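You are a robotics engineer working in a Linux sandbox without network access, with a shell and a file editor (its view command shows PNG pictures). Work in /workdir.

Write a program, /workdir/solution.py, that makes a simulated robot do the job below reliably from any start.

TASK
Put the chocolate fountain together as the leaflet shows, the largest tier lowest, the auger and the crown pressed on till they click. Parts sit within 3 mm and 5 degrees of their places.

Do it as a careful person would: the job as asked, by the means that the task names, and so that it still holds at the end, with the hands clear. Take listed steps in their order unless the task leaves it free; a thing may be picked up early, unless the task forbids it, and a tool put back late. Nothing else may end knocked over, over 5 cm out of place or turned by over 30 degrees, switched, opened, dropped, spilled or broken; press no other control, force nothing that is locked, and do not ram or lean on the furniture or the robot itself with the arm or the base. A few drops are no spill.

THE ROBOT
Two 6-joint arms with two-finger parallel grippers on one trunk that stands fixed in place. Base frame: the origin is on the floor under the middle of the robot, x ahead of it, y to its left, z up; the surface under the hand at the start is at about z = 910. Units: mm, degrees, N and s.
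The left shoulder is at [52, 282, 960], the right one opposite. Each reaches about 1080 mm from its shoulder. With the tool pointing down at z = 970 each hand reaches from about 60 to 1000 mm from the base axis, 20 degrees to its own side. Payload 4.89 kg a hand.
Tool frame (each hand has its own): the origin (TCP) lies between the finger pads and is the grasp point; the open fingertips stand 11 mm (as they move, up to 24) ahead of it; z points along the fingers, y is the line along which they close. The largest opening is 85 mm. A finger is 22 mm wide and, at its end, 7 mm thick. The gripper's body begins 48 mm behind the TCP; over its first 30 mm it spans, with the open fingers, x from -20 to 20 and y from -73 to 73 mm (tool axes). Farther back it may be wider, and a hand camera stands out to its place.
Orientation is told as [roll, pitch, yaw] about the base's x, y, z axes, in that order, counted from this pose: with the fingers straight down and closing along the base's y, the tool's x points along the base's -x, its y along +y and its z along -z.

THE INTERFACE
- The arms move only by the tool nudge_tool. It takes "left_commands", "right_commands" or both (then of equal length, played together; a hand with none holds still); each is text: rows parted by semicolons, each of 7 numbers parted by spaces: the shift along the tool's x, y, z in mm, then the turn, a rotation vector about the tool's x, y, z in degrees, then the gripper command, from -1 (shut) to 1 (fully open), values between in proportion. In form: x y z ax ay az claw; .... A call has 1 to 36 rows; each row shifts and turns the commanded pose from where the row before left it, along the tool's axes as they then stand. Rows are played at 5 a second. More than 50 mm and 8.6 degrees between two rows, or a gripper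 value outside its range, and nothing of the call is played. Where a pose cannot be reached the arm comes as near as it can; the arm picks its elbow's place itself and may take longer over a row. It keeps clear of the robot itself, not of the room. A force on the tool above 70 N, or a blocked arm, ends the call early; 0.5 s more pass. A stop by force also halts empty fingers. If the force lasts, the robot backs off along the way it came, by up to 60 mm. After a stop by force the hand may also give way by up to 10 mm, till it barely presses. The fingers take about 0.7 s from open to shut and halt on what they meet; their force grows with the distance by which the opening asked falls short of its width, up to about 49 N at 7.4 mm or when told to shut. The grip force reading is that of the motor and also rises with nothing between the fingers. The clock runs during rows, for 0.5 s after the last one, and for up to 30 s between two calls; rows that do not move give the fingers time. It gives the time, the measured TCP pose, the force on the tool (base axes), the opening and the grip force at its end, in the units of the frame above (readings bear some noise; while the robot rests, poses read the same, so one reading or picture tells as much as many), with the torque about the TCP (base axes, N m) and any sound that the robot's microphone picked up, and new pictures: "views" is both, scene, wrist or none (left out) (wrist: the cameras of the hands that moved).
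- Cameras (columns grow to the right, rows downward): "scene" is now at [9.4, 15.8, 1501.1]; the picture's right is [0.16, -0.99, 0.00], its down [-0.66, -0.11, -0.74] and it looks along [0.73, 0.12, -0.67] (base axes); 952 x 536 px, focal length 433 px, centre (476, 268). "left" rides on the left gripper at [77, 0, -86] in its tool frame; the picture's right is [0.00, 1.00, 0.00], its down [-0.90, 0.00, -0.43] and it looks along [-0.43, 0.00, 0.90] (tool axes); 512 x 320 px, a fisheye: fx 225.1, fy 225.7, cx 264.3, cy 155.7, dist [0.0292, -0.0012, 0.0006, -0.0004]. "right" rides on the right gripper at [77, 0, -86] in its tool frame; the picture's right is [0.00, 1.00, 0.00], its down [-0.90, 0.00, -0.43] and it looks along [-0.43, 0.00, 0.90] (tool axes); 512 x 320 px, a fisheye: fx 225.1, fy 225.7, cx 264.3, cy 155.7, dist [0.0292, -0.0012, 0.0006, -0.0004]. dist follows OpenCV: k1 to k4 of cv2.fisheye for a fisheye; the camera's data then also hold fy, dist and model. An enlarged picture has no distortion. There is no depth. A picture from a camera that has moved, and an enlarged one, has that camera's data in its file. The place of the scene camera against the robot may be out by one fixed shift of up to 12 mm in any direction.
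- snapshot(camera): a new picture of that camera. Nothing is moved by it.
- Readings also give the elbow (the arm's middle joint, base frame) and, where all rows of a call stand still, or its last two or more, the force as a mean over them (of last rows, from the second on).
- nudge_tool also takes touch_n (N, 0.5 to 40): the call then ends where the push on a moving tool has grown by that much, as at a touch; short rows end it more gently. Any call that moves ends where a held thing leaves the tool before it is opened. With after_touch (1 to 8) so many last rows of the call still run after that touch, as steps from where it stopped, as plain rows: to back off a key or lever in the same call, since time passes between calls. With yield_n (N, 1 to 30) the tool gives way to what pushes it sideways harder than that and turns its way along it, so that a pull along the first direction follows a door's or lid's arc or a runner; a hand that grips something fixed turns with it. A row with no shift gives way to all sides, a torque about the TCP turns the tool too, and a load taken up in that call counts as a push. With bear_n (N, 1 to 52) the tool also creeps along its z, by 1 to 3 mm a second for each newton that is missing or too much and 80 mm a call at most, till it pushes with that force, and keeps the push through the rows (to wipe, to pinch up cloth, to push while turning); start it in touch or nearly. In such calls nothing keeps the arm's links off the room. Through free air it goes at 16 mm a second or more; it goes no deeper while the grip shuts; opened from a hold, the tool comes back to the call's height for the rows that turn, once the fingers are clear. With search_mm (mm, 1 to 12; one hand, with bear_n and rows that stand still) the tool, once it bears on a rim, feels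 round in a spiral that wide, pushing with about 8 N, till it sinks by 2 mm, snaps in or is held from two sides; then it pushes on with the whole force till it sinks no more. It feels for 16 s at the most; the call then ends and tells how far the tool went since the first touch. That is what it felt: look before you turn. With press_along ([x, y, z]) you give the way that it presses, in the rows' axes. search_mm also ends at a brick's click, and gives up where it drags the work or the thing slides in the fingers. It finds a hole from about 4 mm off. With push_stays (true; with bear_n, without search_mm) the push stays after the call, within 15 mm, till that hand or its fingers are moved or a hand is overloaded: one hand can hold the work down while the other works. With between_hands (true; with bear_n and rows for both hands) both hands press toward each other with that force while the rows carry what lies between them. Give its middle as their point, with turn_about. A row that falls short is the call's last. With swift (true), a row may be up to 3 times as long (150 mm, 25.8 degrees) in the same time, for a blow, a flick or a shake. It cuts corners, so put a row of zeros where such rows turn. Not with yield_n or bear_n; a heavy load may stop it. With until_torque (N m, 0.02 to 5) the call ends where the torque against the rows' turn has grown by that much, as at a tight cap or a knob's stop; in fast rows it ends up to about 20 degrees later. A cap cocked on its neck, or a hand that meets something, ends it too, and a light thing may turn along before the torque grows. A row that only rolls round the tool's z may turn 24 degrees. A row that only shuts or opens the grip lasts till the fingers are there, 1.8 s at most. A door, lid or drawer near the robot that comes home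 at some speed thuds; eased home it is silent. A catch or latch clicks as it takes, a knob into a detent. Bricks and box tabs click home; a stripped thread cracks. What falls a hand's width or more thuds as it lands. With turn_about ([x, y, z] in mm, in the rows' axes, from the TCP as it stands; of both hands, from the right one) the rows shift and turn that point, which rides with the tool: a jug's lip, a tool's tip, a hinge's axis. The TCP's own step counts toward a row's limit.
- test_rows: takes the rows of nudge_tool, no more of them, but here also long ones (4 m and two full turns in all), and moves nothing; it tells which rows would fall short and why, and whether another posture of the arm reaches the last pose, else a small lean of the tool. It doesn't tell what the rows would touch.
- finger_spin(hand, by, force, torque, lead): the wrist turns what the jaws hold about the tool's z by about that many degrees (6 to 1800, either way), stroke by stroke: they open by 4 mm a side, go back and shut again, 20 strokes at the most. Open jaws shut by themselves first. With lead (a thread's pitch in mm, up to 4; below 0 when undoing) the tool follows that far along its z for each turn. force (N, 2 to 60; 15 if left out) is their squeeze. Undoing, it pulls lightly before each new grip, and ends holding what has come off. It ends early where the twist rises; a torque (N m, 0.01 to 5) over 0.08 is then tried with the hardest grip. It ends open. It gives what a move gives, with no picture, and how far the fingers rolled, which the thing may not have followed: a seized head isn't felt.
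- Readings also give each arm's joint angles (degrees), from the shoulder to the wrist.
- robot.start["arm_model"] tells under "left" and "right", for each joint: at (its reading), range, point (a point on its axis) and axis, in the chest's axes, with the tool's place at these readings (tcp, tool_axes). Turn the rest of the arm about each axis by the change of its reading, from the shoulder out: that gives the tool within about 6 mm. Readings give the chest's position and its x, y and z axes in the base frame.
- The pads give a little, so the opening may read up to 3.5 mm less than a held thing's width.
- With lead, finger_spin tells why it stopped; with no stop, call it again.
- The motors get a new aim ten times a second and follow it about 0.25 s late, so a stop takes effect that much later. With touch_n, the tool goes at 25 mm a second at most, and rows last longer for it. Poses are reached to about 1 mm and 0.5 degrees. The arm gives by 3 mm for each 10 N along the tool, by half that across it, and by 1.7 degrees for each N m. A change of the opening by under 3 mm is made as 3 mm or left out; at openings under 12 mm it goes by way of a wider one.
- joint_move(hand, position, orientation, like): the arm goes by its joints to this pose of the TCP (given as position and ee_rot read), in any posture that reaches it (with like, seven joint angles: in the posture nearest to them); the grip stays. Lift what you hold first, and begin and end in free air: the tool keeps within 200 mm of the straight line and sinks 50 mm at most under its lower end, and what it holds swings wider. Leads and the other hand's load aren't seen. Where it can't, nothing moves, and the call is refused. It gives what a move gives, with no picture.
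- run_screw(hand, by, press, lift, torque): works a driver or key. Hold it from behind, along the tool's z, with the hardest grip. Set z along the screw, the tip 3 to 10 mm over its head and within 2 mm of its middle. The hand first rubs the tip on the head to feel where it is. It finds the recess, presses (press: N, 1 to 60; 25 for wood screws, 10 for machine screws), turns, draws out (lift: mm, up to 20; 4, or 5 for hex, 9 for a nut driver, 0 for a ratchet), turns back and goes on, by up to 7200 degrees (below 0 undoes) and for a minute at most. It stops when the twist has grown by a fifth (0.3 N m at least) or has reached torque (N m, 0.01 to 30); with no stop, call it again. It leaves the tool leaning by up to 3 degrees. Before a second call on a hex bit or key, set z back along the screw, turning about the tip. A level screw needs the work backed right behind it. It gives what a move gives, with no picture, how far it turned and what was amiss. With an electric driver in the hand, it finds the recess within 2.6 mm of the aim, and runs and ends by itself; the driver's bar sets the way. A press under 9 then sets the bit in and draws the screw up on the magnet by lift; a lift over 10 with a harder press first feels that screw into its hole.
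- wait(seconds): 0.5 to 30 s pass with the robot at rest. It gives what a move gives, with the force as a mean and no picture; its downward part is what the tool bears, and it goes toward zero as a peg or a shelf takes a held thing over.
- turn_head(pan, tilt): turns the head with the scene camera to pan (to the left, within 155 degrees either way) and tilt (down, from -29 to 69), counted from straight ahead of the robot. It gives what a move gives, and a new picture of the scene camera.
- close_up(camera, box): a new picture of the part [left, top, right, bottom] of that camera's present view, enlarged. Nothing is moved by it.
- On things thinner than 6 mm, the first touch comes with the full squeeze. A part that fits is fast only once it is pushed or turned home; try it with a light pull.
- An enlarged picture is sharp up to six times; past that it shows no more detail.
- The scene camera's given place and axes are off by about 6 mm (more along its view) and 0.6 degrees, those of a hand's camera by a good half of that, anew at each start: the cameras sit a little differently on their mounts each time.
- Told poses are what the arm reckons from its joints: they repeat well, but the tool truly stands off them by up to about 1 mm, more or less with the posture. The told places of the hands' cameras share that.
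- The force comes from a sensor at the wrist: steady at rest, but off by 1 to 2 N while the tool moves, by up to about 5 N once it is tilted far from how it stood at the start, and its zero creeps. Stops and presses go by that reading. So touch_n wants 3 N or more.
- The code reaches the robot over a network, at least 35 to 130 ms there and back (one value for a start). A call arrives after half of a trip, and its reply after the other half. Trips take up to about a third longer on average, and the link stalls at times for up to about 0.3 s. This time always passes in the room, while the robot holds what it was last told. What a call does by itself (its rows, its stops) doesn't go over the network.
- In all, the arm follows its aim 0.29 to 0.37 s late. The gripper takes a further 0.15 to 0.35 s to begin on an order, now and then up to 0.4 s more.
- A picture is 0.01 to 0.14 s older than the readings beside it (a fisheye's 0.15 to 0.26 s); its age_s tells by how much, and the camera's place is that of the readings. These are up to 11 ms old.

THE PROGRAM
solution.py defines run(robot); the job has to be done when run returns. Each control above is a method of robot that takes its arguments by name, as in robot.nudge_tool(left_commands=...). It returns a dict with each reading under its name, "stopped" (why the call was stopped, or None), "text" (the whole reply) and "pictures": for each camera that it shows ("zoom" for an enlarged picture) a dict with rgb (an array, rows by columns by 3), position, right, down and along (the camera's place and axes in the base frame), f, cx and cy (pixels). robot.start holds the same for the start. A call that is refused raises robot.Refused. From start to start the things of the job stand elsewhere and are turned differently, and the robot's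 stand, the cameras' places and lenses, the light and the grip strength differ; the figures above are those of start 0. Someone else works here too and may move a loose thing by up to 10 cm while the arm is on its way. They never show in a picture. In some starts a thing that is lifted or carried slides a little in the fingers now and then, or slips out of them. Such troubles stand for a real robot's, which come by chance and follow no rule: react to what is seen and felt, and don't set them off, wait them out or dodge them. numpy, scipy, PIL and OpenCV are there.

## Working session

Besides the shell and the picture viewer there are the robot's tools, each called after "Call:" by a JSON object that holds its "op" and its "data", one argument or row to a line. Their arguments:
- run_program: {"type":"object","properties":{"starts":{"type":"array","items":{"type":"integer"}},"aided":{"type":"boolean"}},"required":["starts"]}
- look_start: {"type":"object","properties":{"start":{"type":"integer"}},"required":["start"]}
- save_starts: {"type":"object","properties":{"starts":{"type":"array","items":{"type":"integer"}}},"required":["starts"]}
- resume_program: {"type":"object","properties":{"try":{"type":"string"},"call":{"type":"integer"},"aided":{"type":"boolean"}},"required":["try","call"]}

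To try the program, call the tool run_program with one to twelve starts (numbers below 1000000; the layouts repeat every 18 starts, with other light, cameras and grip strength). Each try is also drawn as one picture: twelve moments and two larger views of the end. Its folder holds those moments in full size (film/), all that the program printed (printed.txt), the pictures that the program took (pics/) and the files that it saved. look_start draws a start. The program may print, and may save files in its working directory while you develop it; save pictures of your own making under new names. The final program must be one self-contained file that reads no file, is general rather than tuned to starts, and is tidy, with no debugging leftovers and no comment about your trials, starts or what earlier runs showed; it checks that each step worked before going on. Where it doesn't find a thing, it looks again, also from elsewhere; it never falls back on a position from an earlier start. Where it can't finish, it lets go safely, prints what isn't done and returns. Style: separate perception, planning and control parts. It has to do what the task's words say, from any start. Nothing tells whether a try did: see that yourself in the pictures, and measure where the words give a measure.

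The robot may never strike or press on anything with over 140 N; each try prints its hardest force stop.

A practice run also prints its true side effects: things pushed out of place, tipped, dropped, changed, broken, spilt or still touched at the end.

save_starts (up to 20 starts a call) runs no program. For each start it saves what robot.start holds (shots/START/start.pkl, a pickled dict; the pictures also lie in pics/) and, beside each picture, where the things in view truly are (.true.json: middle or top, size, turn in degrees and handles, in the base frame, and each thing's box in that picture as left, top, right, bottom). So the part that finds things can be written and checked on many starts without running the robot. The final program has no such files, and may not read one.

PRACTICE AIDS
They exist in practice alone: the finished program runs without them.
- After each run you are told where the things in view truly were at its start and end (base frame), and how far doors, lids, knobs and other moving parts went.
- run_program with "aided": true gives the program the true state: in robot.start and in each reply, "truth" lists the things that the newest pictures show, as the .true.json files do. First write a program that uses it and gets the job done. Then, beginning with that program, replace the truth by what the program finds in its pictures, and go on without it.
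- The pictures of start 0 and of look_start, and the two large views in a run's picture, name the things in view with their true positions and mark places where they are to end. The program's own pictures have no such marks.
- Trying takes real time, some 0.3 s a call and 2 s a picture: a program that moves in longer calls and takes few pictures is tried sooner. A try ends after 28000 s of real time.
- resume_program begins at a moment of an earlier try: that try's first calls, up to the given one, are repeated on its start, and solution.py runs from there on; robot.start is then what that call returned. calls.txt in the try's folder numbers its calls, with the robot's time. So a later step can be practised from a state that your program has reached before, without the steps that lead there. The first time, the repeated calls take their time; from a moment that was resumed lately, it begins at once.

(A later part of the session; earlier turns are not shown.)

```bash
cd /workdir && sed -n 1,420p src/60_job.py
```

```text
# =============================================================================
# The job
# =============================================================================

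CAMERAS = ('scene', 'left', 'right')
SEARCH_ORDER = (BOWL, AUGER, TOWER, LARGE_TIER, MEDIUM_TIER, SMALL_TIER, CROWN, GUIDE)
SEEN = 0.25
ATTEMPTS = 8


def other(side):
    return 'left' if side == 'right' else 'right'


def correction(old, new):
    """The smallest motion that takes a round part from one pose to another."""
    rotation = swing(old.axis, new.axis)
    return Pose(rotation, new.p - rotation @ old.p)


class Job:
    def __init__(self, robot):
        self.link = Link(robot)
        self.arms = {side: Arm(self.link, side) for side in SIDE_SIGN}
        self.eyes = Eyes(self.link, self.arms)
        self.world = None
        self.seated = [BASE]
        self.clicks_before = 0

    # --- moving ---------------------------------------------------------------

    def go(self, side, goal):
        arm = self.arms[side]
        if np.linalg.norm(arm.pose.p - goal.p) < 2 and np.linalg.norm(rotvec_of(arm.pose.R.T @ goal.R)) < 1:
            return
        route = plan_route(self.world, side, arm.pose, goal, arm.width, arm.load)
        if not route:
            raise Mishap(f'no free way for the {side} hand')
        stopped = arm.travel(route)['stopped']
        if stopped or np.linalg.norm(arm.pose.p - goal.p) > 6:
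            raise Mishap(f'the {side} hand did not get there ({stopped})')

    def park(self, side):
        self.go(side, parked_pose(side))

    # --- looking --------------------------------------------------------------

    def panorama(self):
        return self.eyes.panorama(np.array(list(itertools.product((340, 920), (-540, 560), (910, 1100)))))

    def sweep(self):
        """Views of the counter from both hands' cameras, taken from high above it."""
        views = []
        for side, arm in self.arms.items():
            target, poses = calibration_poses(side)
            for pose in poses:
                arm.move(pose, rest=3)
                views.append(self.eyes.close_up(side, target, 200))
            arm.move(parked_pose(side))
        return views

    def first_survey(self):
        self.eyes.turn_head(0, 42)
        for side, arm in self.arms.items():
            arm.move(parked_pose(side), rest=0)
        views, panorama = self.sweep(), self.panorama()
        self.eyes.mounts, _ = calibrate(views + [panorama])
        search = Search([panorama], views)
        board = search.board()
        base = search.standing(BASE, board, 0.0)
        if base.match < SEEN:
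            raise Mishap('the base is not found')
        parts = {BASE: base.pose.moved((COUNTER_Z - base.pose.p[2]) * UP)}
        for part in SEARCH_ORDER:
            for pose in search.loose(part, board, parts)[:1]:
                parts[part] = pose
        self.world = World(board, parts)
        say('survey', board.p, *[f'{part.name} {part.middle(pose).round()} t{pose.tilt:.0f}' for part, pose in parts.items()])

    def look(self, cameras, points, margin=15.0):
        return list(filter(None, (self.eyes.close_up(camera, points, margin) for camera in cameras)))

    def covers(self, part):
        """All that may hide some of a part."""
        hands = [(Hand(arm.width), arm.pose) for arm in self.arms.values()]
        return hands + [(shape, pose) for shape, pose in self.world.parts.items() if shape is not part]

    def see(self, part, guesses, doubt):
        """The best fit of a part near some guesses, in fresh pictures of all cameras."""
        views = self.look(CAMERAS, np.vstack([part.hull(guess) for guess in guesses]))
        fit = best_of(fit_part(part, guess, views, doubt, self.covers(part)) for guess in guesses)
        note('see', part, guesses[0], fit, views)
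        return fit

    def confirm(self, part, guesses, side):
        """Fit a loose part again from close by; tells whether it is there."""
        views = self.look((side, 'scene'), np.vstack([part.hull(guess) for guess in guesses]))
        fit = fit_resting(part, guesses, views, self.covers(part))
        note('confirm', part, guesses[0], fit, views)
        pose, match = fit.pose, fit.match
        if self.world.stands_on_board(pose):
            pose = part.slid(pose, BOARD_Z - pose.p[2])
            own = fit_part(part, pose, views[:1], Doubt(2.5, 0.1, 0.1), self.covers(part))
            say('own', own.pose.p, own.match)
            pose, match = own.pose if own.match > SEEN else pose, max(match, own.match - 0.1)
        if match > SEEN + 0.05:
            self.world.parts[part] = pose
        return match > SEEN + 0.05

    def inspect(self, part, guess):
        """Bring a hand's camera over a place; tells whether the part lies there."""
        looks = [(distance, yaw, slant) for distance in (210, 270, 340) for slant in (15, 35, 50) for yaw in (0, 40, -40)]
        target = part.middle(guess) + 0.4 * part.height * guess.axis[2] * UP
        plans = {side: plan_view(self.world, side, target, looks) for side in SIDE_SIGN}
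        side = min(plans, key=lambda side: plans[side][0] + 2 * (side == 'left'))
        if not plans[side][1]:
            return False
        self.park(other(side))
        self.arms[side].set_opening(MAX_OPENING)
        self.go(side, plans[side][1])
        return self.confirm(part, part.lookalikes(guess), side)

    def watch_fountain(self, height):
        """Bring the left hand's camera to the side of the fountain."""
        looks = [(distance, yaw, slant) for slant in (68, 55, 42) for distance in (330, 400) for yaw in (-90, -70, -110)]
        pose = plan_view(self.world, 'left', self.world.on_axis(height).p, looks)[1]
        if pose:
            if self.arms['left'].claw < 1:
                self.arms['left'].set_opening(MAX_OPENING)
            self.go('left', pose)

    def move_fountain(self, shift):
        for part in self.seated:
            self.world.parts[part] = self.world.parts[part].moved(shift * [1, 1, 0])

    def held_guesses(self):
        """Where the right hand's load is, or may have slid to."""
        arm = self.arms['right']
        slides = [np.zeros(3)] + [distance * way for distance in (5, 10) for way in (-UP, arm.pose.axis)]
        return [arm.load_pose.moved(slide) for slide in slides]

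    def sight_on_fountain(self, step):
        """Measure the held part against the fountain, each camera being set by the mate that it sees."""
        arm, world = self.arms['right'], self.world
        world.parts[step.part] = arm.load_pose
        mate = world.parts[step.mate]
        around = step.mate.hull(mate)
        around[:, 2] = np.maximum(around[:, 2], around[:, 2].max() - 75)
        views = self.look(CAMERAS, np.vstack([around, step.part.hull(arm.load_pose)]), 8.0)
        fit = agree_on(step.mate, mate, views, self.covers(step.mate))
        note('mate', step.mate, mate, fit, views)
        if fit.match < SEEN:
            raise Mishap('the fountain is not where it was')
        self.move_fountain(fit.pose.p - mate.p)
        doubt, covers = Doubt(2.5, 2.5, 3.0), self.covers(step.part)
        held = best_of(fit_part(step.part, guess, views, doubt, covers) for guess in self.held_guesses())
        note('held', step.part, arm.load_pose, held, views)
        if held.match < SEEN:
            raise Mishap(f'the {step.part.name} is not seen in the hand')
        arm.load = replace(arm.load, in_hand=arm.pose.inverse() @ held.pose)

    def see_on_fountain(self, step, heights):
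        """Look for the part on the fountain's axis at some heights; tells whether it is there."""
        guesses = [pose for height in heights for pose in spun(step.part, self.world.on_axis(height))]
        fit = self.see(step.part, guesses, Doubt(2.5, 2.0, 3.0))
        if fit.match > SEEN:
            self.world.parts[step.part] = fit.pose
            say('on fountain', fit.pose.p - self.world.on_axis(step.seat).p)
        return fit.match > SEEN

    def survey_again(self, step):
        """Find the fountain, the other loose parts and above all this step's part anew."""
        world, part = self.world, step.part
        last = world.parts.pop(part, None)
        search = Search([self.panorama()])
        lowest, height = (BOWL, STEPS[0].seat) if BOWL in self.seated else (BASE, 0.0)
        fit = search.standing(lowest, world.board, height)
        say('fountain', fit.pose.p - world.parts[lowest].p, fit.match)
        if fit.match > SEEN and world.off_axis(fit.pose.p) > 4:
            self.move_fountain(fit.pose.p - world.parts[lowest].p)
        for loose in SEARCH_ORDER:
            if loose is not part and loose not in self.seated:
                old = world.parts.pop(loose, None)
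                stays = old and fit_part(loose, old, search.views, Doubt(1.5, 1.0, 1.0), self.covers(loose)).match > SEEN
                for pose in [old] if stays else search.loose(loose, world.board, world.parts)[:1]:
                    world.parts[loose] = pose
        if last and world.off_axis(last.p) < 100:
            self.watch_fountain(step.seat + part.height / 2)
            if self.see_on_fountain(step, np.arange(step.seat, step.entry + 5, 5.0)):
                return
            self.park('left')
        for thorough in (False, True):
            if thorough:
                self.park('left'), self.park('right')
                search = Search([self.panorama(), *self.sweep()[2::5]])
            places = search.loose(part, world.board, world.parts)
            say('places', [part.middle(pose).round() for pose in places])
            for pose in places[:3]:
                world.parts[part] = pose
                if self.inspect(part, pose):
                    return
                del world.parts[part]
        raise Mishap(f'the {part.name} is not found')

    # --- handling -------------------------------------------------------------

    def is_on_fountain(self, step, pose, highest):
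        """Whether the part at a pose is upright on the fountain's axis, no higher than that."""
        centred = self.world.off_axis(pose.p) < 4 and pose.tilt < 5
        return centred and step.seat - 4 < pose.p[2] - COUNTER_Z < highest

    def approach(self, step):
        """Bring a hand before the part and measure it there. Returns the grip to take."""
        part = step.part
        for _ in range(3):
            pick, planned = plan_pick(self.world, step), self.world.parts[part]
            if not pick:
                raise Mishap(f'no grip found for the {part.name}')
            self.park(other(pick.side))
            if self.arms[pick.side].claw < 1:
                self.arms[pick.side].set_opening(MAX_OPENING)
            self.go(pick.side, backed(pick.tool, STAND_OFF))
            if not self.confirm(part, [planned], pick.side):
                break
            found = self.world.parts[part]
            if np.linalg.norm(found.p - planned.p) < 5 and angle_between(found.axis, planned.axis) < 4:
                return replace(pick, tool=correction(planned, found) @ pick.tool)
        raise Mishap(f'the {part.name} is not where it was')

    def take(self, step, pick):
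        arm, part, pose = self.arms[pick.side], step.part, self.world.parts[step.part]
        arm.set_opening(pick.band.width + FINGER_PLAY)
        arm.move(backed(pick.tool, 45), 20.0, rest=1)
        for back, pace in ((10, 5.0), (0, 2.5)):
            if not arm.feel_way(backed(pick.tool, back).p - arm.pose.p, pace):
                raise Mishap(f'the fingers met something on the way to the {part.name}')
        arm.set_opening(0)
        say('gripped', pick.side, arm.width, arm.read('grasp_force'), arm.force, arm.pose.p - pick.tool.p)
        if not -4.0 < arm.width - pick.band.width < 2.0:
            arm.set_opening(pick.band.width + FINGER_PLAY)
            raise Mishap(f'the grip on the {part.name} is not as planned')
        arm.load = Load(part, arm.pose.inverse() @ pose, pick.band.width)
        threaded = self.world.off_axis(part.middle(pose)) < 30
        lift = max(COUNTER_Z + step.entry + 2 * HOVER_GAP - pose.p[2], 5.0) if threaded else LIFT
        if arm.shift(lift * UP, 8.0, rest=1)['stopped']:
            raise Mishap(f'the {part.name} did not come up')

    def let_go(self, side):
        arm = self.arms[side]
        load, self.world.parts[arm.load.part], arm.load = arm.load, arm.load_pose, None
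        arm.set_opening(load.width + FINGER_PLAY)
        arm.move(backed(arm.pose, STAND_OFF), 15.0)

    def put_down(self, side, tool):
        arm = self.arms[side]
        self.go(side, tool.moved(30 * UP))
        if arm.feel_way(-20 * UP, 4.0):
            arm.feel_way(-16 * UP, 1.2, force=4.0)
        say('put down', arm.load_pose.p, arm.force)
        self.let_go(side)

    def fetch(self, step):
        """Get the part into the right hand, turning it on the board first where that is needed."""
        part, pose = step.part, self.world.parts.get(step.part)
        plain = pose and pose.tilt < 5 and (self.world.floor(pose.p) == BOARD_Z or self.world.off_axis(pose.p) < 30)
        if not plain and not (pose and self.inspect(part, pose)):
            raise Mishap(f'the {part.name} is not where it seemed to be')
        for _ in range(5):
            pick = self.approach(step)
            self.take(step, pick)
            if not pick.put_down:
                return
            self.put_down(pick.side, pick.put_down)
        raise Mishap(f'the {part.name} could not be turned upright')

    def line_up(self, step):
        arm = self.arms['right']
        hover = plan_insertion(self.world, step, arm.load.in_hand)[1]
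        if not hover:
            raise Mishap(f'the {step.part.name} cannot be brought over the fountain')
        self.go('right', hover.moved(15 * UP))
        self.watch_fountain(step.entry + step.part.height / 3)
        for _ in range(4):
            self.sight_on_fountain(step)
            held, wanted = arm.load_pose, self.world.on_axis(step.entry + HOVER_GAP)
            arm.move(correction(held, wanted) @ arm.pose, 6.0, rest=3)
            say('corrected', wanted.p - held.p, held.tilt, 'left', wanted.p - arm.load_pose.p, arm.load_pose.tilt)
            if self.world.off_axis(held.p) < 3 and held.tilt < 1.2:
                return
        raise Mishap(f'the {step.part.name} could not be lined up')

    def descend(self, step):
        """Lower the held part along the fountain's axis till it touches; returns its height."""
        arm = self.arms['right']
        for height, pace in ((step.entry - 22, 2.0), (step.seat + 18, 4.0), (step.seat - 4, 1.5)):
            goal = self.world.on_axis(max(height, step.seat - 4)).p
            if arm.load_pose.p[2] > goal[2] + 1:
                free = arm.feel_way(goal - arm.load_pose.p, pace)
                say('lower', height, free, arm.load_pose.p - self.world.on_axis(0).p, arm.force)
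                if not free:
                    break
        return arm.load_pose.p[2] - COUNTER_Z

    def insert(self, step):
        """Lower the held part to its seat. Where it stops short, see whether it has slid, else feel for the way on."""
        arm = self.arms['right']
        for _ in range(4):
            if self.descend(step) < step.stop:
                return
            fit = self.see(step.part, self.held_guesses(), Doubt(2.0, 2.5, 3.0))
            if fit.match < SEEN:
                break
            if self.is_on_fountain(step, fit.pose, step.stop):
                arm.load = replace(arm.load, in_hand=arm.pose.inverse() @ fit.pose)
                return
            if np.linalg.norm(fit.pose.p - arm.load_pose.p) > 2.5 or fit.pose.tilt > 2:
                arm.load = replace(arm.load, in_hand=arm.pose.inverse() @ fit.pose)
                arm.move(correction(fit.pose, self.world.on_axis(fit.pose.p[2] - COUNTER_Z + 3)) @ arm.pose, 3.0)
            else:
                arm.press_down(10, search_mm=3)
        raise Mishap(f'the {step.part.name} does not go on')

    def press_with_fingertips(self, step):
        arm, top = self.arms['right'], self.world.parts[step.part].at(step.part.height)[2] - COUNTER_Z
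        tool = plan_fingertip_press(self.world, top, step.press.opening)
        if not tool:
            raise Mishap(f'the {step.part.name} cannot be reached for pressing')
        self.go('right', tool.moved(35 * UP))
        arm.set_opening(step.press.opening)
        if arm.feel_way(tool.p + 8 * UP - arm.pose.p, 5.0) and arm.feel_way(-14 * UP, 1.5):
            raise Mishap(f'the fingertips did not meet the {step.part.name}')
        say('touched', arm.pose.p - tool.p)
        arm.press_down(50)
        arm.shift(12 * UP, rest=1)
        arm.set_opening(MAX_OPENING)
        arm.shift(45 * UP)

    def is_home(self, step):
        clicked = self.link.clicks > self.clicks_before or not (step.press and step.press.clicks)
        return clicked and self.is_on_fountain(step, self.world.parts[step.part], step.seat + 2.5)

    def finish(self, step):
        """See that the part is in its place, and press it home if it is a tight one."""
        self.watch_fountain(step.entry + step.part.height / 3)
        for presses in range(3):
            heights = {step.seat, round(self.world.parts[step.part].p[2] - COUNTER_Z)}
            if not self.see_on_fountain(step, heights):
                break
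            if self.is_home(step) and (presses or not step.press or step.press.clicks):
                pose = self.world.parts[step.part]
                self.world.parts[step.part] = correction(pose, self.world.on_axis(step.seat)) @ pose
                self.seated.append(step.part)
                return
            if not (step.press and presses < 2 and self.is_on_fountain(step, self.world.parts[step.part], step.entry - 2)):
                break
            self.press_with_fingertips(step)
        raise Mishap(f'the {step.part.name} is not home')

    def empty_hand(self, side, step):
        """Set down what a hand still holds, and draw it back from whatever it may be near."""
        arm, world = self.arms[side], self.world
        if not arm.load:
            arm.move(backed(arm.pose, 40), 15.0)
            return
        part, held = arm.load.part, arm.load_pose
        threaded = world.off_axis(held.p) < 10 and held.p[2] - COUNTER_Z < step.entry - 7
        if not threaded and arm.width > 6:
            arm.shift(15 * UP, 8.0)
            for tilt in (0, part.lying_tilt or 0):
                tool = plan_put_down(world, side, arm.load, free_places(world, part, tilt))[1]
                if tool:
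                    return self.put_down(side, tool)
            arm.feel_way((BOARD_Z - part.middle(held)[2] - 20) * UP, 4.0)
        self.let_go(side)

    def clear_hands(self, step):
        for side in SIDE_SIGN:
            try:
                self.empty_hand(side, step)
            except Slip:
                self.let_go(side)
        for side in SIDE_SIGN:
            self.park(side)

    # --- the whole ------------------------------------------------------------

    def complete(self, step):
        for attempt in range(ATTEMPTS):
            try:
                if attempt:
                    self.clear_hands(step)
                    self.survey_again(step)
                pose = self.world.parts.get(step.part)
                if not (pose and self.is_on_fountain(step, pose, step.entry - 2 if step.press else step.stop)):
                    self.fetch(step)
                    self.line_up(step)
                    self.clicks_before = self.link.clicks
                    self.insert(step)
                    if step.press and step.press.in_grip:
                        self.arms['right'].press_down(step.press.in_grip)
                    self.let_go('right')
                return self.finish(step)
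            except Mishap as mishap:
                print(f'{step.part.name}, attempt {attempt + 1}: {mishap}')
                if isinstance(mishap, Slip):
                    self.let_go(next(side for side, arm in self.arms.items() if arm.load))
        raise Mishap(f'the {step.part.name} could not be put on')


def run(robot):
    job = Job(robot)
    _JOB[0] = job
    step = STEPS[0]
    try:
        job.first_survey()
        for step in STEPS:
            say('==', step.part.name)
            job.complete(step)
```

```bash
cd /workdir && sed -n '421,$p' src/60_job.py; cat dev/dbg.py dev/load.py dev/shownote.py dev/build.sh
```

```text
        print('The fountain is put together.')
    except Mishap as mishap:
        missing = ', '.join(step.part.name for step in STEPS if step.part not in job.seated)
        print(f'Not done: {mishap}. Not in place: {missing}.')
    try:
        if job.world:
            job.clear_hands(step)
    except Mishap as mishap:
        print(f'The hands could not be parked: {mishap}.')

import pickle,time
from PIL import Image
np.set_printoptions(precision=2,suppress=True,linewidth=200)
NAMES={'fountain motor base':'base','fountain bowl':'bowl','fountain tower':'tower','large tier':'large tier','medium tier':'medium tier','small tier':'small tier','auger guide':'guide','auger':'auger','fountain crown':'crown'}
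SHAPES={s.name:s for s in (BASE,BOWL,AUGER,TOWER,LARGE_TIER,MEDIUM_TIER,SMALL_TIER,GUIDE,CROWN)}
_N=[0];_JOB=[None]
def say(*a):
    j=_JOB[0]
    print(f"[{j.link.count}]" if j else '',*[f'{x:.2f}' if isinstance(x,float) else x for x in a])
def _dump(v): return dict(camera=v.camera,rgb=v.rgb,R=v.pose.R,p=v.pose.p,f=v.f,c=v.centre)
def note(tag,part,guess,fit,views):
    _N[0]+=1
    say(f'#{_N[0]}',tag,part.name,fit.pose.p,'d',fit.pose.p-guess.p,'tilt',fit.pose.tilt,'m',fit.match,np.array(fit.by_view))
    j=_JOB[0]
    pickle.dump(dict(tag=tag,part=part.name,guess=(guess.R,guess.p),fit=(fit.pose.R,fit.pose.p),views=[_dump(v) for v in views],
        hands=[(a.width,a.pose.R,a.pose.p) for a in j.arms.values()],parts={s.name:(p.R,p.p) for s,p in j.world.parts.items()} if j.world else {}),open(f'note{_N[0]:03d}.pkl','wb'))
_call=Link.call
def _counted(self,name,**k):
    self.count+=1
    r=_call(self,name,**k)
    if r.get('heard'): say('HEARD',r['heard'])
    if r.get('stopped') and 'changed by as much' not in r['stopped']: say('STOPPED',r['stopped'][:150])
    return r
Link.call=_counted;Link.count=0
def truth_of(reply): return {NAMES.get(t['name'],t['name']):t for t in reply['truth']}
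def resumed(robot):
    pics={c:robot.snapshot(camera=c)['pictures'][c] for c in ('scene','left','right')}
    robot.start['pictures']=pics
    job=Job(robot);_JOB[0]=job
    return job
import glob,json,os,sys,time,pickle
import numpy as np
from PIL import Image
np.set_printoptions(precision=2,suppress=True,linewidth=200)
SRC=''.join(open(f).read() for f in sorted(glob.glob('/workdir/src/*.py')))
open('/tmp/_lib.py','w').write(SRC)
exec(compile(SRC,'/tmp/_lib.py','exec'),globals())
def pic(fn):
    d=json.load(open(fn[:-4]+'.json')); d['rgb']=np.array(Image.open(fn).convert('RGB')); return d
def undump(d,mounts=None):
    v=View(d['camera'],dict(rgb=d['rgb'],right=d['R'][:,0],down=d['R'][:,1],along=d['R'][:,2],position=d['p'],f=d['f'][0],cx=d['c'][0]+.5,cy=d['c'][1]+.5))
    if mounts: v.pose=v.told@Pose(*mounts[d['camera']])
    return v
SHAPES={s.name:s for s in (BASE,BOWL,AUGER,TOWER,LARGE_TIER,MEDIUM_TIER,SMALL_TIER,GUIDE,CROWN)}
def overlay(v,items,S=1,crop=True,size=None):
    im=cv2.resize((255*(v.rgb/255.)**0.8).astype(np.uint8),None,fx=S,fy=S,interpolation=cv2.INTER_CUBIC);allp=[]
    for shape,pose in items:
        P,T=shape.outline(pose,v.pose.p,2.0);u=(v.project(P)+.5)*S-.5;allp.append(u)
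        for x,y in u: cv2.circle(im,(int(x*16),int(y*16)),10,(255,0,0),-1,cv2.LINE_AA,4)
    if crop:
        u=np.vstack(allp);c=(u.min(0)+u.max(0))/2;h=(u.max(0)-u.min(0)).max()/2*1.15
        size=size or 400
        M=np.array([[size/2/h,0,size/2-c[0]*size/2/h],[0,size/2/h,size/2-c[1]*size/2/h]])
        im=cv2.warpAffine(im,M,(size,size),flags=cv2.INTER_AREA)
    return im
def grid(ims,cols,out='/workdir/pics/a.png'):
    H=max(i.shape[0] for i in ims);W=max(i.shape[1] for i in ims);M=np.zeros((H*((len(ims)+cols-1)//cols),W*cols,3),np.uint8)
    for k,i in enumerate(ims): M[k//cols*H:k//cols*H+i.shape[0],k%cols*W:k%cols*W+i.shape[1]]=i
    Image.fromarray(M).save(out)
NAMES={'fountain motor base':'base','fountain bowl':'bowl','fountain tower':'tower','large tier':'large tier','medium tier':'medium tier','small tier':'small tier','auger guide':'guide','auger':'auger','fountain crown':'crown'}
def truth_of(i):
    f=glob.glob(f'/workdir/shots/{i%18}/**/*scene*.true.json',recursive=True)[0]
    T=json.load(open(f)); T=T if isinstance(T,list) else T['things']
    return {NAMES.get(t['name'],t['name']):t for t in T}
AXES={(1,'tower'):(90,-3),(3,'tower'):(90,0),(8,'tower'):(90,0),(13,'tower'):(90,0),(7,'tower'):(90,-22),(0,'guide'):(26,0),(11,'guide'):(58,-40),(15,'guide'):(90,2),(17,'crown'):(20,90)}
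def true_world(i):
    T=truth_of(i);b=T['fountain parts board'];parts={}
    for n,s in SHAPES.items():
        t=T[n];tilt,h=AXES.get((i%18,n),(t['tilt'],90));ax=turn([0,0,h])@turn([0,tilt,0])@UP
        parts[s]=Pose.along(np.array(t['centre'])-ax*s.height/2,ax)
    return World(Pose(turn([0,0,b['yaw']+90]),np.array([*b['centre'][:2],BOARD_Z])),parts)
def survey(s):
    D=pickle.load(open(f'/workdir/runs/010_start{s}/data.pkl','rb'))
    return D['truth'],[undump(v,D['mounts']) for v in D['cal']]
SURVEYS=(18,19,20,21,23,24,25,26,29,31,33,35)
exec(open('/workdir/dev/load.py').read())
def load_note(run,k):
    N=pickle.load(open(glob.glob(f'/workdir/runs/{run}*/note{k:03d}.pkl')[0],'rb'))
    N['views']=[undump(v) for v in N['views']];N['fit']=Pose(*N['fit']);N['guess']=Pose(*N['guess']);N['part']=SHAPES[N['part']]
    N['parts']={SHAPES[n]:Pose(*p) for n,p in N['parts'].items()};N['hands']=[(Hand(w),Pose(R,p)) for w,R,p in N['hands']]
    return N
if __name__=='__main__':
    ims=[];plain='-p' in sys.argv;full='-f' in sys.argv
    for k in [int(a) for a in sys.argv[2:] if a[0]!='-']:
        N=load_note(sys.argv[1],k)
        for v in N['views']:
            if plain:
                h=v.rgb.shape[0];x=(v.rgb.shape[1]-h)//2;ims.append(cv2.resize(v.rgb[:,x:x+h],(420,420),interpolation=cv2.INTER_AREA))
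            elif full:
                im=overlay(v,[(N['part'],N['fit'])],crop=False);h=v.rgb.shape[0];x=(v.rgb.shape[1]-h)//2;ims.append(cv2.resize(im[:,x:x+h],(420,420),interpolation=cv2.INTER_AREA))
            else: ims.append(overlay(v,[(N['part'],N['fit'])],S=2,size=420))
    grid(ims,3)
#!/bin/bash
# usage: build.sh [dev tail files...]
cd /workdir; cat src/*.py "$@" > solution.py; python3 -m py_compile solution.py
```

```bash
cd /workdir && cat src/40_plan.py
```

```text
# =============================================================================
# Planning: the leaflet's steps and the ways to hold each part
# =============================================================================

@dataclass(frozen=True)
class Band:
    """A round stretch of a part for the pads: its width, the lowest height that they may
    reach, and the angles between the fingers and the part's axis that suit it, best first."""
    width: float
    low: float
    leans: tuple


@dataclass(frozen=True)
class Press:
    """How a tight part is pressed home: first in the grip, with a force that the grip can bear,
    then from above with the fingertips at an opening."""
    in_grip: float
    opening: float
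    clicks: bool


@dataclass(frozen=True)
class Step:
    """One step of the leaflet. Heights are those of the part's foot over the counter:
    `entry` where it first meets the fountain, `seat` where it is home. `band` is the grip for
    putting it on, `turning_bands` are further grips for turning it upright first."""
    part: Shape
    mate: Shape
    entry: float
    seat: float
    band: Band
    press: Press = None
    turning_bands: tuple = ()

    @property
    def stop(self):
        """The greatest height at which the part may come to rest when it is lowered gently."""
        return self.seat + (7.5 if self.press else 2.5)


STEPS = (
    Step(BOWL, BASE, 100, 70, Band(24.2, 5.2, (0, 10))),
    Step(AUGER, BOWL, 100, 88, Band(22.4, 116, (0, 20, 35, 45)), Press(48, 0, True),
         turning_bands=(Band(22.4, 60, (90, 110, 125, 135)),)),
    Step(TOWER, AUGER, 262, 74, Band(30.4, 145, (0, 20, 35, 45)),
         turning_bands=(Band(43.8, 25, (90, 110)), Band(43.8, 2, (90, 110, 125)))),
    Step(LARGE_TIER, TOWER, 262, 130, Band(46.8, 19, (48,))),
    Step(MEDIUM_TIER, TOWER, 262, 165, Band(42.4, 19, (48,))),
    Step(SMALL_TIER, TOWER, 262, 200, Band(38.0, 19, (0, 25, 45))),
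    Step(GUIDE, TOWER, 262, 247, Band(30.0, 4, (0, 20, 45)), Press(0, 0, False),
         turning_bands=(Band(30.0, 1, (0, 25, 45, 55, 90)), Band(30.0, -15, (135,)))),
    Step(CROWN, SMALL_TIER, 265, 242, Band(54.0, 16, (0, 20, 35)), Press(20, 42, True),
         turning_bands=(Band(54.0, 22, (45, 55, 80)), Band(37.2, 0, (80, 100)), Band(37.2, -8, (135,)))),
)
HOVER_GAP = 10.0
FINGER_PLAY = 16.0
STAND_OFF = 70.0
LIFT = 35.0


def hand_axes(yaw=0.0, lean=0.0):
    """Tool axes with the fingers leaning from straight down toward the heading `yaw`."""
    return turn([0, 0, yaw]) @ turn([0, -lean, 0]) @ FINGERS_DOWN


def grip_on(band, yaw, lean, aside=0.0):
    """The tool's pose in a part's frame, with the part's axis across the ends of the pads."""
    axes, angle = hand_axes(yaw, lean), np.radians(lean)
    height = band.low + PAD_HALF_WIDTH * (abs(np.cos(angle)) + abs(np.sin(angle)))
    pads = turn([0, 0, yaw]) @ [-aside * np.sign(lean), 0.0, height]
    return Pose(axes, pads - (fingertip_reach(band.width) - PAD_HALF_WIDTH) * axes[:, 2])


def backed(pose, distance):
    return pose.moved(-distance * pose.axis)


def viewing_pose(target, distance, yaw=0.0, slant=15.0):
    """Tool pose whose camera sees the target, clear of the fingers, `slant` off the vertical."""
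    axes = hand_axes(yaw, slant - 15.0)
    sight = hand_axes(yaw, slant)[:, 2]
    return Pose(axes, np.asarray(target, float) - distance * sight - axes @ CAMERA_ON_TOOL)


def parked_pose(side):
    return Pose(hand_axes(), np.array([430.0, 470.0 * SIDE_SIGN[side], 1290.0]))


def calibration_poses(side):
    target = np.array([660.0, 230.0 * SIDE_SIGN[side], COUNTER_Z])
    looks = (0, 40), (-65, 12), (0, 5), (65, 12), (-25 * SIDE_SIGN[side], 35)
    return target, [viewing_pose(target, 420.0, yaw, slant) for yaw, slant in looks]


def way_between(side, start, end):
    """The straight way as a function of its share, turning the wrist the way round that it can.

    Also returns the way's length and its turn.
    """
    tip = rotvec_of(swing(start.axis, end.axis))
    roll = rotvec_of((turn(tip) @ start.R).T @ end.R)[2]
    roll += 360 * round((Posture(side, end).roll - Posture(side, start).roll - roll) / 360)

    def pose_at(share):
        return Pose(turn(tip * share) @ start.R @ turn([0, 0, roll * share]), start.p + (end.p - start.p) * share)

    return pose_at, np.linalg.norm(end.p - start.p), np.hypot(np.linalg.norm(tip), roll)


def between(side, start, end, step):
    """Poses along the straight way, at most `step` mm apart, easing in and out if it is long."""
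    pose_at, length, angle = way_between(side, start, end)
    rows = max(length / step, angle / min(8.0, step / 4 + 1))
    speeds = np.ones(max(int(np.ceil(rows)), 1))
    if step > 8 and rows > 1:
        speeds = np.concatenate([[0.35, 0.7], speeds[2:], [0.7, 0.35]])
    return [pose_at(share) for share in np.cumsum(speeds) / speeds.sum()]


# =============================================================================
# Planning: room to move
# =============================================================================

@dataclass(frozen=True)
class Load:
    """A part in a hand, with its pose in the tool's frame and its width between the pads."""
    part: Shape
    in_hand: Pose
    width: float


@dataclass(frozen=True, eq=False)
class Pick:
    """A planned grip, and where the tool is to put the part down (None: on the fountain)."""
    side: str
    band: Band
    tool: Pose
    put_down: Pose = None


class World:
    """What is known of the counter: the board's pose and the pose of each part."""

    studs = (rod('peg', 12, 20), [70.0, -30.0, 0.0]), (rod('socket', 14, 14), [70.0, 60.0, 0.0])
    clutter_top = COUNTER_Z + 125.0

    def __init__(self, board, parts):
        self.board, self.parts = board, parts
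        base = parts[BASE].p
        leaflet = itertools.product(np.arange(-110, 110, 12), (-105, -140, -200), np.arange(0, 275, 12))
        self.fixtures = [stud.skin + board(place) for stud, place in self.studs] + [base + list(leaflet)]

    def on_axis(self, height):
        """The upright pose on the fountain's axis at a height over the counter."""
        return Pose.along([*self.parts[BASE].p[:2], COUNTER_Z + height])

    def off_axis(self, point):
        return float(np.linalg.norm((point - self.parts[BASE].p)[:2]))

    def stands_on_board(self, pose):
        return pose.tilt < 1.5 and self.floor(pose.p, -3.0) == BOARD_Z and abs(pose.p[2] - BOARD_Z) < 13

    def floor(self, points, margin=0.0):
        on_board = np.all(np.abs(self.board.inverse()(points)[..., :2]) < BOARD_HALF + margin, axis=-1)
        return np.where(on_board, BOARD_Z, COUNTER_Z)

    def intrusion(self, points):
        """How deep points lie in the space behind the board, where other things stand."""
        behind = self.board.inverse()(points)[:, 0] - BOARD_HALF[0] - 25
        return np.maximum(np.minimum(behind, self.clutter_top - points[:, 2]), 0)

    def harm_of_fall(self, points):
        """How bad it would be to lose a part at these points: high up, over the fountain or off the board."""
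        local = self.board.inverse()(points)
        over_fountain = np.linalg.norm((points - self.parts[BASE].p)[..., :2], axis=-1) < 150
        return np.clip((local[..., 2] - 50) / 25, 0, 6) + 6 * over_fountain + np.clip(np.abs(local[..., 0]) - 55, 0, 60) / 8

    def cloud(self, without=()):
        skins = [pose(part.skin) for part, pose in self.parts.items() if part not in without]
        return np.vstack(skins + self.fixtures)


def clearance(side, tool, hand, cloud, load=None):
    """How near the arm, its hand and its load come to a cloud of points, up to 40 mm."""
    local = tool.inverse()(cloud)
    near = local[np.all((local > [-95, -120, -285]) & (local < [140, 120, 65]), axis=1)]
    gaps = [40.0, Posture(side, tool).distance(cloud[::7]), hand.distance(near).min(initial=40.0)]
    if load:
        local = load.in_hand.inverse()(local)
        near = local[np.linalg.norm(local - load.part.height / 2 * UP, axis=1) < load.part.bulk_radius + 40]
        gaps.append(load.part.distance(near).min(initial=40.0))
    return min(gaps)


def strain(side, tool):
    """A cost for how awkwardly the arm stands; infinite if it cannot stand so."""
    posture = Posture(side, tool)
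    lean = angle_between(tool.axis, -UP)
    if not posture.possible or lean > 62 or posture.joints[3:, 2].min() < COUNTER_Z + 100:
        return np.inf
    return max(posture.stretch - 750, 350 - posture.stretch, 0) / 25 + (posture.roll / 110) ** 2 + (lean / 60) ** 2


def crowding(gap):
    return np.inf if gap < 4 else (max(22 - gap, 0) / 8) ** 2


def cheapest(options, further_cost):
    """Of (cost, option) pairs, the one that costs least with its further cost added; (inf, None) if none will do."""
    best, least = None, np.inf
    for cost, option in sorted(options, key=lambda pair: pair[0]):
        if cost >= least:
            break
        cost += further_cost(option)
        if cost < least:
            best, least = option, cost
    return least, best


def waypoints(side, start, goal):
    """Poses beside and above the straight way, of which a route can be made."""
    straight = way_between(side, start, goal)[0]
    low, high = sorted((start.p[2], goal.p[2]))
    heights = np.concatenate([np.linspace(low, high, int((high - low) / 60) + 2), high + np.array([30, 70, 120, 180])])
    stations = [(share, share) for share in (0, 0.25, 0.5, 0.65, 0.8, 1)] + [(0, 0.5), (0, 1), (1, 0)]
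    asides = (0, 0), (-55, 0), (-115, 0), (55, 0), (-25, 55)
    return [Pose(straight(turned).R, np.array([*(straight(share).p[:2] + aside), height]))
            for share, turned in stations for aside in asides for height in heights]


def leg_costs(world, poses, load):
    """What it costs to go from each pose to each other: length and turn, and for a load the harm of a fall."""
    places = np.array([load.part.middle(pose @ load.in_hand) if load else pose.p for pose in poses])
    axes = np.array([pose.R.ravel() for pose in poses])
    costs = cdist(places, places) + 50 * cdist(axes, axes)
    if load:
        lowest = np.array([load.part.depth_below_middle((pose @ load.in_hand).axis) for pose in poses])
        places = places - lowest[:, None] * UP
        shares = np.linspace(0.1, 0.9, 5)[:, None, None, None]
        costs *= 1 + world.harm_of_fall(places * shares + places[:, None] * (1 - shares)).mean(0)
    return costs + 40


def plan_route(world, side, start, goal, opening, load=None):
    """The corners of the cheapest way found that keeps clear of everything, or None."""
    hand, cloud = Hand(opening), world.cloud(without=[load and load.part])
    poses = [start, goal] + waypoints(side, start, goal)

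    def gap(tool):
        if not Posture(side, tool).possible:
            return -1.0
        points = tool(hand.corners)
        if load:
            points = np.vstack([points, (tool @ load.in_hand)(load.part.skin[::9])])
        headroom = (points[:, 2] - BOARD_Z).min()
        return min(clearance(side, tool, hand, cloud, load), headroom, 40 - 4 * world.intrusion(points).max())

    @functools.cache
    def gap_at(index):
        return gap(poses[index])

    @functools.cache
    def free(first, second, margin):
        pose_at, length, angle = way_between(side, poses[first], poses[second])
        shares = np.linspace(0, 1, int(length / 20 + angle / 8) + 3)[1:-1]
        needs = np.minimum(margin, np.minimum(gap_at(first) - 2 + 0.15 * shares * length,
                                              gap_at(second) - 2 + 0.15 * (1 - shares) * length))
        return all(gap(pose_at(shares[k])) >= needs[k] for k in np.argsort((np.arange(len(shares)) * 0.618 + 0.3) % 1))

    for margin in (22.0, 8.0):
        costs = leg_costs(world, poses, load)
        for _ in range(700):
            before = dijkstra(costs, indices=0, return_predecessors=True)[1]
            if before[1] < 0:
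                break
            route = [1]
            while route[0] != 0:
                route.insert(0, before[route[0]])
            tight = [index for index in route[1:-1] if gap_at(index) < margin + 2]
            costs[tight] = 0
            blocked = None if tight else next((leg for leg in zip(route, route[1:]) if not free(*leg, margin)), None)
            if blocked:
                costs[blocked] = 0
            elif not tight:
                return [poses[index] for index in route[1:]]
    return None


# =============================================================================
# Planning: grips
# =============================================================================

def grips_at(world, part, pose, side, bands, asides=(0.0,)):
    """The grips on a part that an arm can reach above the part's support, as (cost, Pick)."""
    frame = Pose.along(pose.p, pose.axis)
    heading = np.degrees(np.arctan2(pose.axis[1], pose.axis[0])) if pose.tilt > 3 else 0.0
    yaws = heading + np.arange(0, 360, 15 if pose.tilt < 40 else 180)
    lowest = part.middle(pose)[2] - part.depth_below_middle(pose.axis)
    options = []
    for order, band in enumerate(bands):
        corners = np.vstack([Hand(band.width).corners, Hand(band.width + FINGER_PLAY).corners])
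        for (rank, size), yaw, aside in itertools.product(enumerate(band.leans), yaws, asides):
            for lean in {size, -size}:
                tool = frame @ grip_on(band, yaw, lean, aside)
                points = tool(corners)
                headroom = points[:, 2] - np.maximum(world.floor(points, 2.0), lowest)
                if headroom.min() < 2.0:
                    continue
                cost = strain(side, tool) + 0.5 * strain(side, backed(tool, STAND_OFF)) + 0.8 * rank + 0.3 * order
                cost += crowding(headroom[corners[:, 2] < -60].min()) / 3 + world.intrusion(points).mean() / 6
                options.append((cost + abs(aside) / 6 + 3 * abs(tool.R[2, 1]), Pick(side, band, tool)))
    return options


def grip_crowding(cloud, pick):
    hand = Hand(min(pick.band.width + FINGER_PLAY, MAX_OPENING))
    return crowding(min(clearance(pick.side, backed(pick.tool, back), hand, cloud) for back in (0, STAND_OFF / 2, STAND_OFF)))


def poses_over(target, in_hand):
    """Tool poses that bring a part held so to the target, turned every way about the target's axis."""
    return [target @ Pose(turn([0, 0, yaw]), np.zeros(3)) @ in_hand.inverse() for yaw in range(0, 360, 15)]


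def plan_insertion(world, step, in_hand):
    """(cost, pose) of the right tool holding the part just over its entry into the fountain."""
    drop = (step.entry + HOVER_GAP - step.seat) * UP
    cloud, hand = world.cloud(without=[BASE] + [s.part for s in STEPS[:STEPS.index(step) + 1]]), Hand(step.band.width)
    options = [(strain('right', tool) + strain('right', tool.moved(-drop)) + 3 * abs(tool.R[1, 0]), tool)
               for tool in poses_over(world.on_axis(step.entry + HOVER_GAP), in_hand)]
    return cheapest(options, lambda tool: crowding(clearance('right', tool.moved(-drop), hand, cloud)))


def plan_direct_pick(world, step, pose):
    """(cost, Pick) of the grip with which the right hand takes the part from a pose straight to the fountain."""
    cloud = world.cloud(without=[step.part])

    def further_cost(pick):
        cost = grip_crowding(cloud, pick)
        return cost + plan_insertion(world, step, pick.tool.inverse() @ pose)[0] / 4 if cost < np.inf else cost

    return cheapest(grips_at(world, step.part, pose, 'right', [step.band]), further_cost)


def free_places(world, part, tilt):
    """(cost, pose) for the places on the board where the part could be put down at a tilt."""
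    cloud, places = world.cloud(without=[part]), []
    for x, y, heading in itertools.product((-40, 0, 40), range(-215, 41, 50), range(0, 360, 30) if tilt else [0]):
        rotation = turn([0, 0, heading]) @ turn([0, tilt, 0])
        pose = resting(part, rotation, world.board([x, y, 0]), BOARD_Z)
        to_edge = (BOARD_HALF - np.abs(world.board.inverse()([pose.p, part.middle(pose)])[:, :2])).min()
        near = cloud[np.linalg.norm(cloud - part.middle(pose), axis=1) < part.bulk_radius + 35]
        places.append((crowding(min(part.distance(pose.inverse()(near)).min(initial=35), to_edge - 8) - 10), pose))
    return [(cost, pose) for cost, pose in places if cost < np.inf]


def plan_put_down(world, side, load, places):
    """(cost, pose) of the tool that lays the load on one of the places, given as (cost, pose)."""
    cloud, hand = world.cloud(without=[load.part]), Hand(min(load.width + FINGER_PLAY, MAX_OPENING))
    options = [(cost + strain(side, tool) + 0.5 * strain(side, backed(tool, STAND_OFF)), tool)
               for cost, place in places for tool in poses_over(place, load.in_hand)
               if abs(tool.R[2, 1]) < 0.14 and tool(hand.corners)[:, 2].min() > BOARD_Z + 1]
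    return cheapest(options, lambda tool: crowding(clearance(side, tool, hand, cloud)))


def plan_pick(world, step):
    """The grip that brings the part on best: straight to the fountain if that can be done, else to a
    place on the board from where it can, else flat onto the board. None if there is no such grip."""
    part, pose = step.part, world.parts[step.part]
    direct = plan_direct_pick(world, step, pose)[1]
    if direct:
        return direct
    cloud, bands = world.cloud(without=[part]), (step.band, *step.turning_bands)
    asides = (0.0, 4.0, 7.0) if 40 < pose.tilt < 140 else (0.0,)
    picks = [option for side in SIDE_SIGN for option in grips_at(world, part, pose, side, bands, asides)]
    for tilt, onward in ((0, True), (part.lying_tilt, True), (part.lying_tilt, False)):
        places = free_places(world, part, tilt) if tilt is not None else []
        if onward:
            places = [(cost + plan_direct_pick(world, step, place)[0], place) for cost, place in places]
        places = sorted((pair for pair in places if pair[0] < np.inf), key=lambda pair: pair[0])[:30]

        @functools.cache
        def put_down(pick):
            return plan_put_down(world, pick.side, Load(part, pick.tool.inverse() @ pose, pick.band.width), places)

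        pick = cheapest(picks, lambda pick: grip_crowding(cloud, pick) + put_down(pick)[0])[1]
        if pick:
            return Pick(pick.side, pick.band, pick.tool, put_down(pick)[1])
    return None


def plan_fingertip_press(world, height, opening):
    """The right tool's pose with its fingertips on the fountain's axis at a height, or None."""
    cloud, hand, tips = world.cloud(without=[s.part for s in STEPS]), Hand(opening), world.on_axis(height).p
    poses = [backed(Pose(hand_axes(yaw, lean), tips), fingertip_reach(opening))
             for yaw in range(0, 360, 15) for lean in (0, 12)]
    options = [(strain('right', pose) + angle_between(pose.axis, -UP), pose) for pose in poses]
    return cheapest(options, lambda pose: crowding(clearance('right', pose, hand, cloud)))[1]


def plan_view(world, side, target, looks):
    """(cost, pose) of the tool for a look at the target, of looks (distance, yaw, slant) given best first."""
    cloud, hand = world.cloud(), Hand(MAX_OPENING)
    poses = [viewing_pose(target, *look) for look in looks]
    options = [(strain(side, pose) / 4 + rank / 4, pose) for rank, pose in enumerate(poses)
               if not world.intrusion(pose(hand.corners)).any()]
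    return cheapest(options, lambda pose: crowding(clearance(side, pose, hand, cloud) - 15))
```

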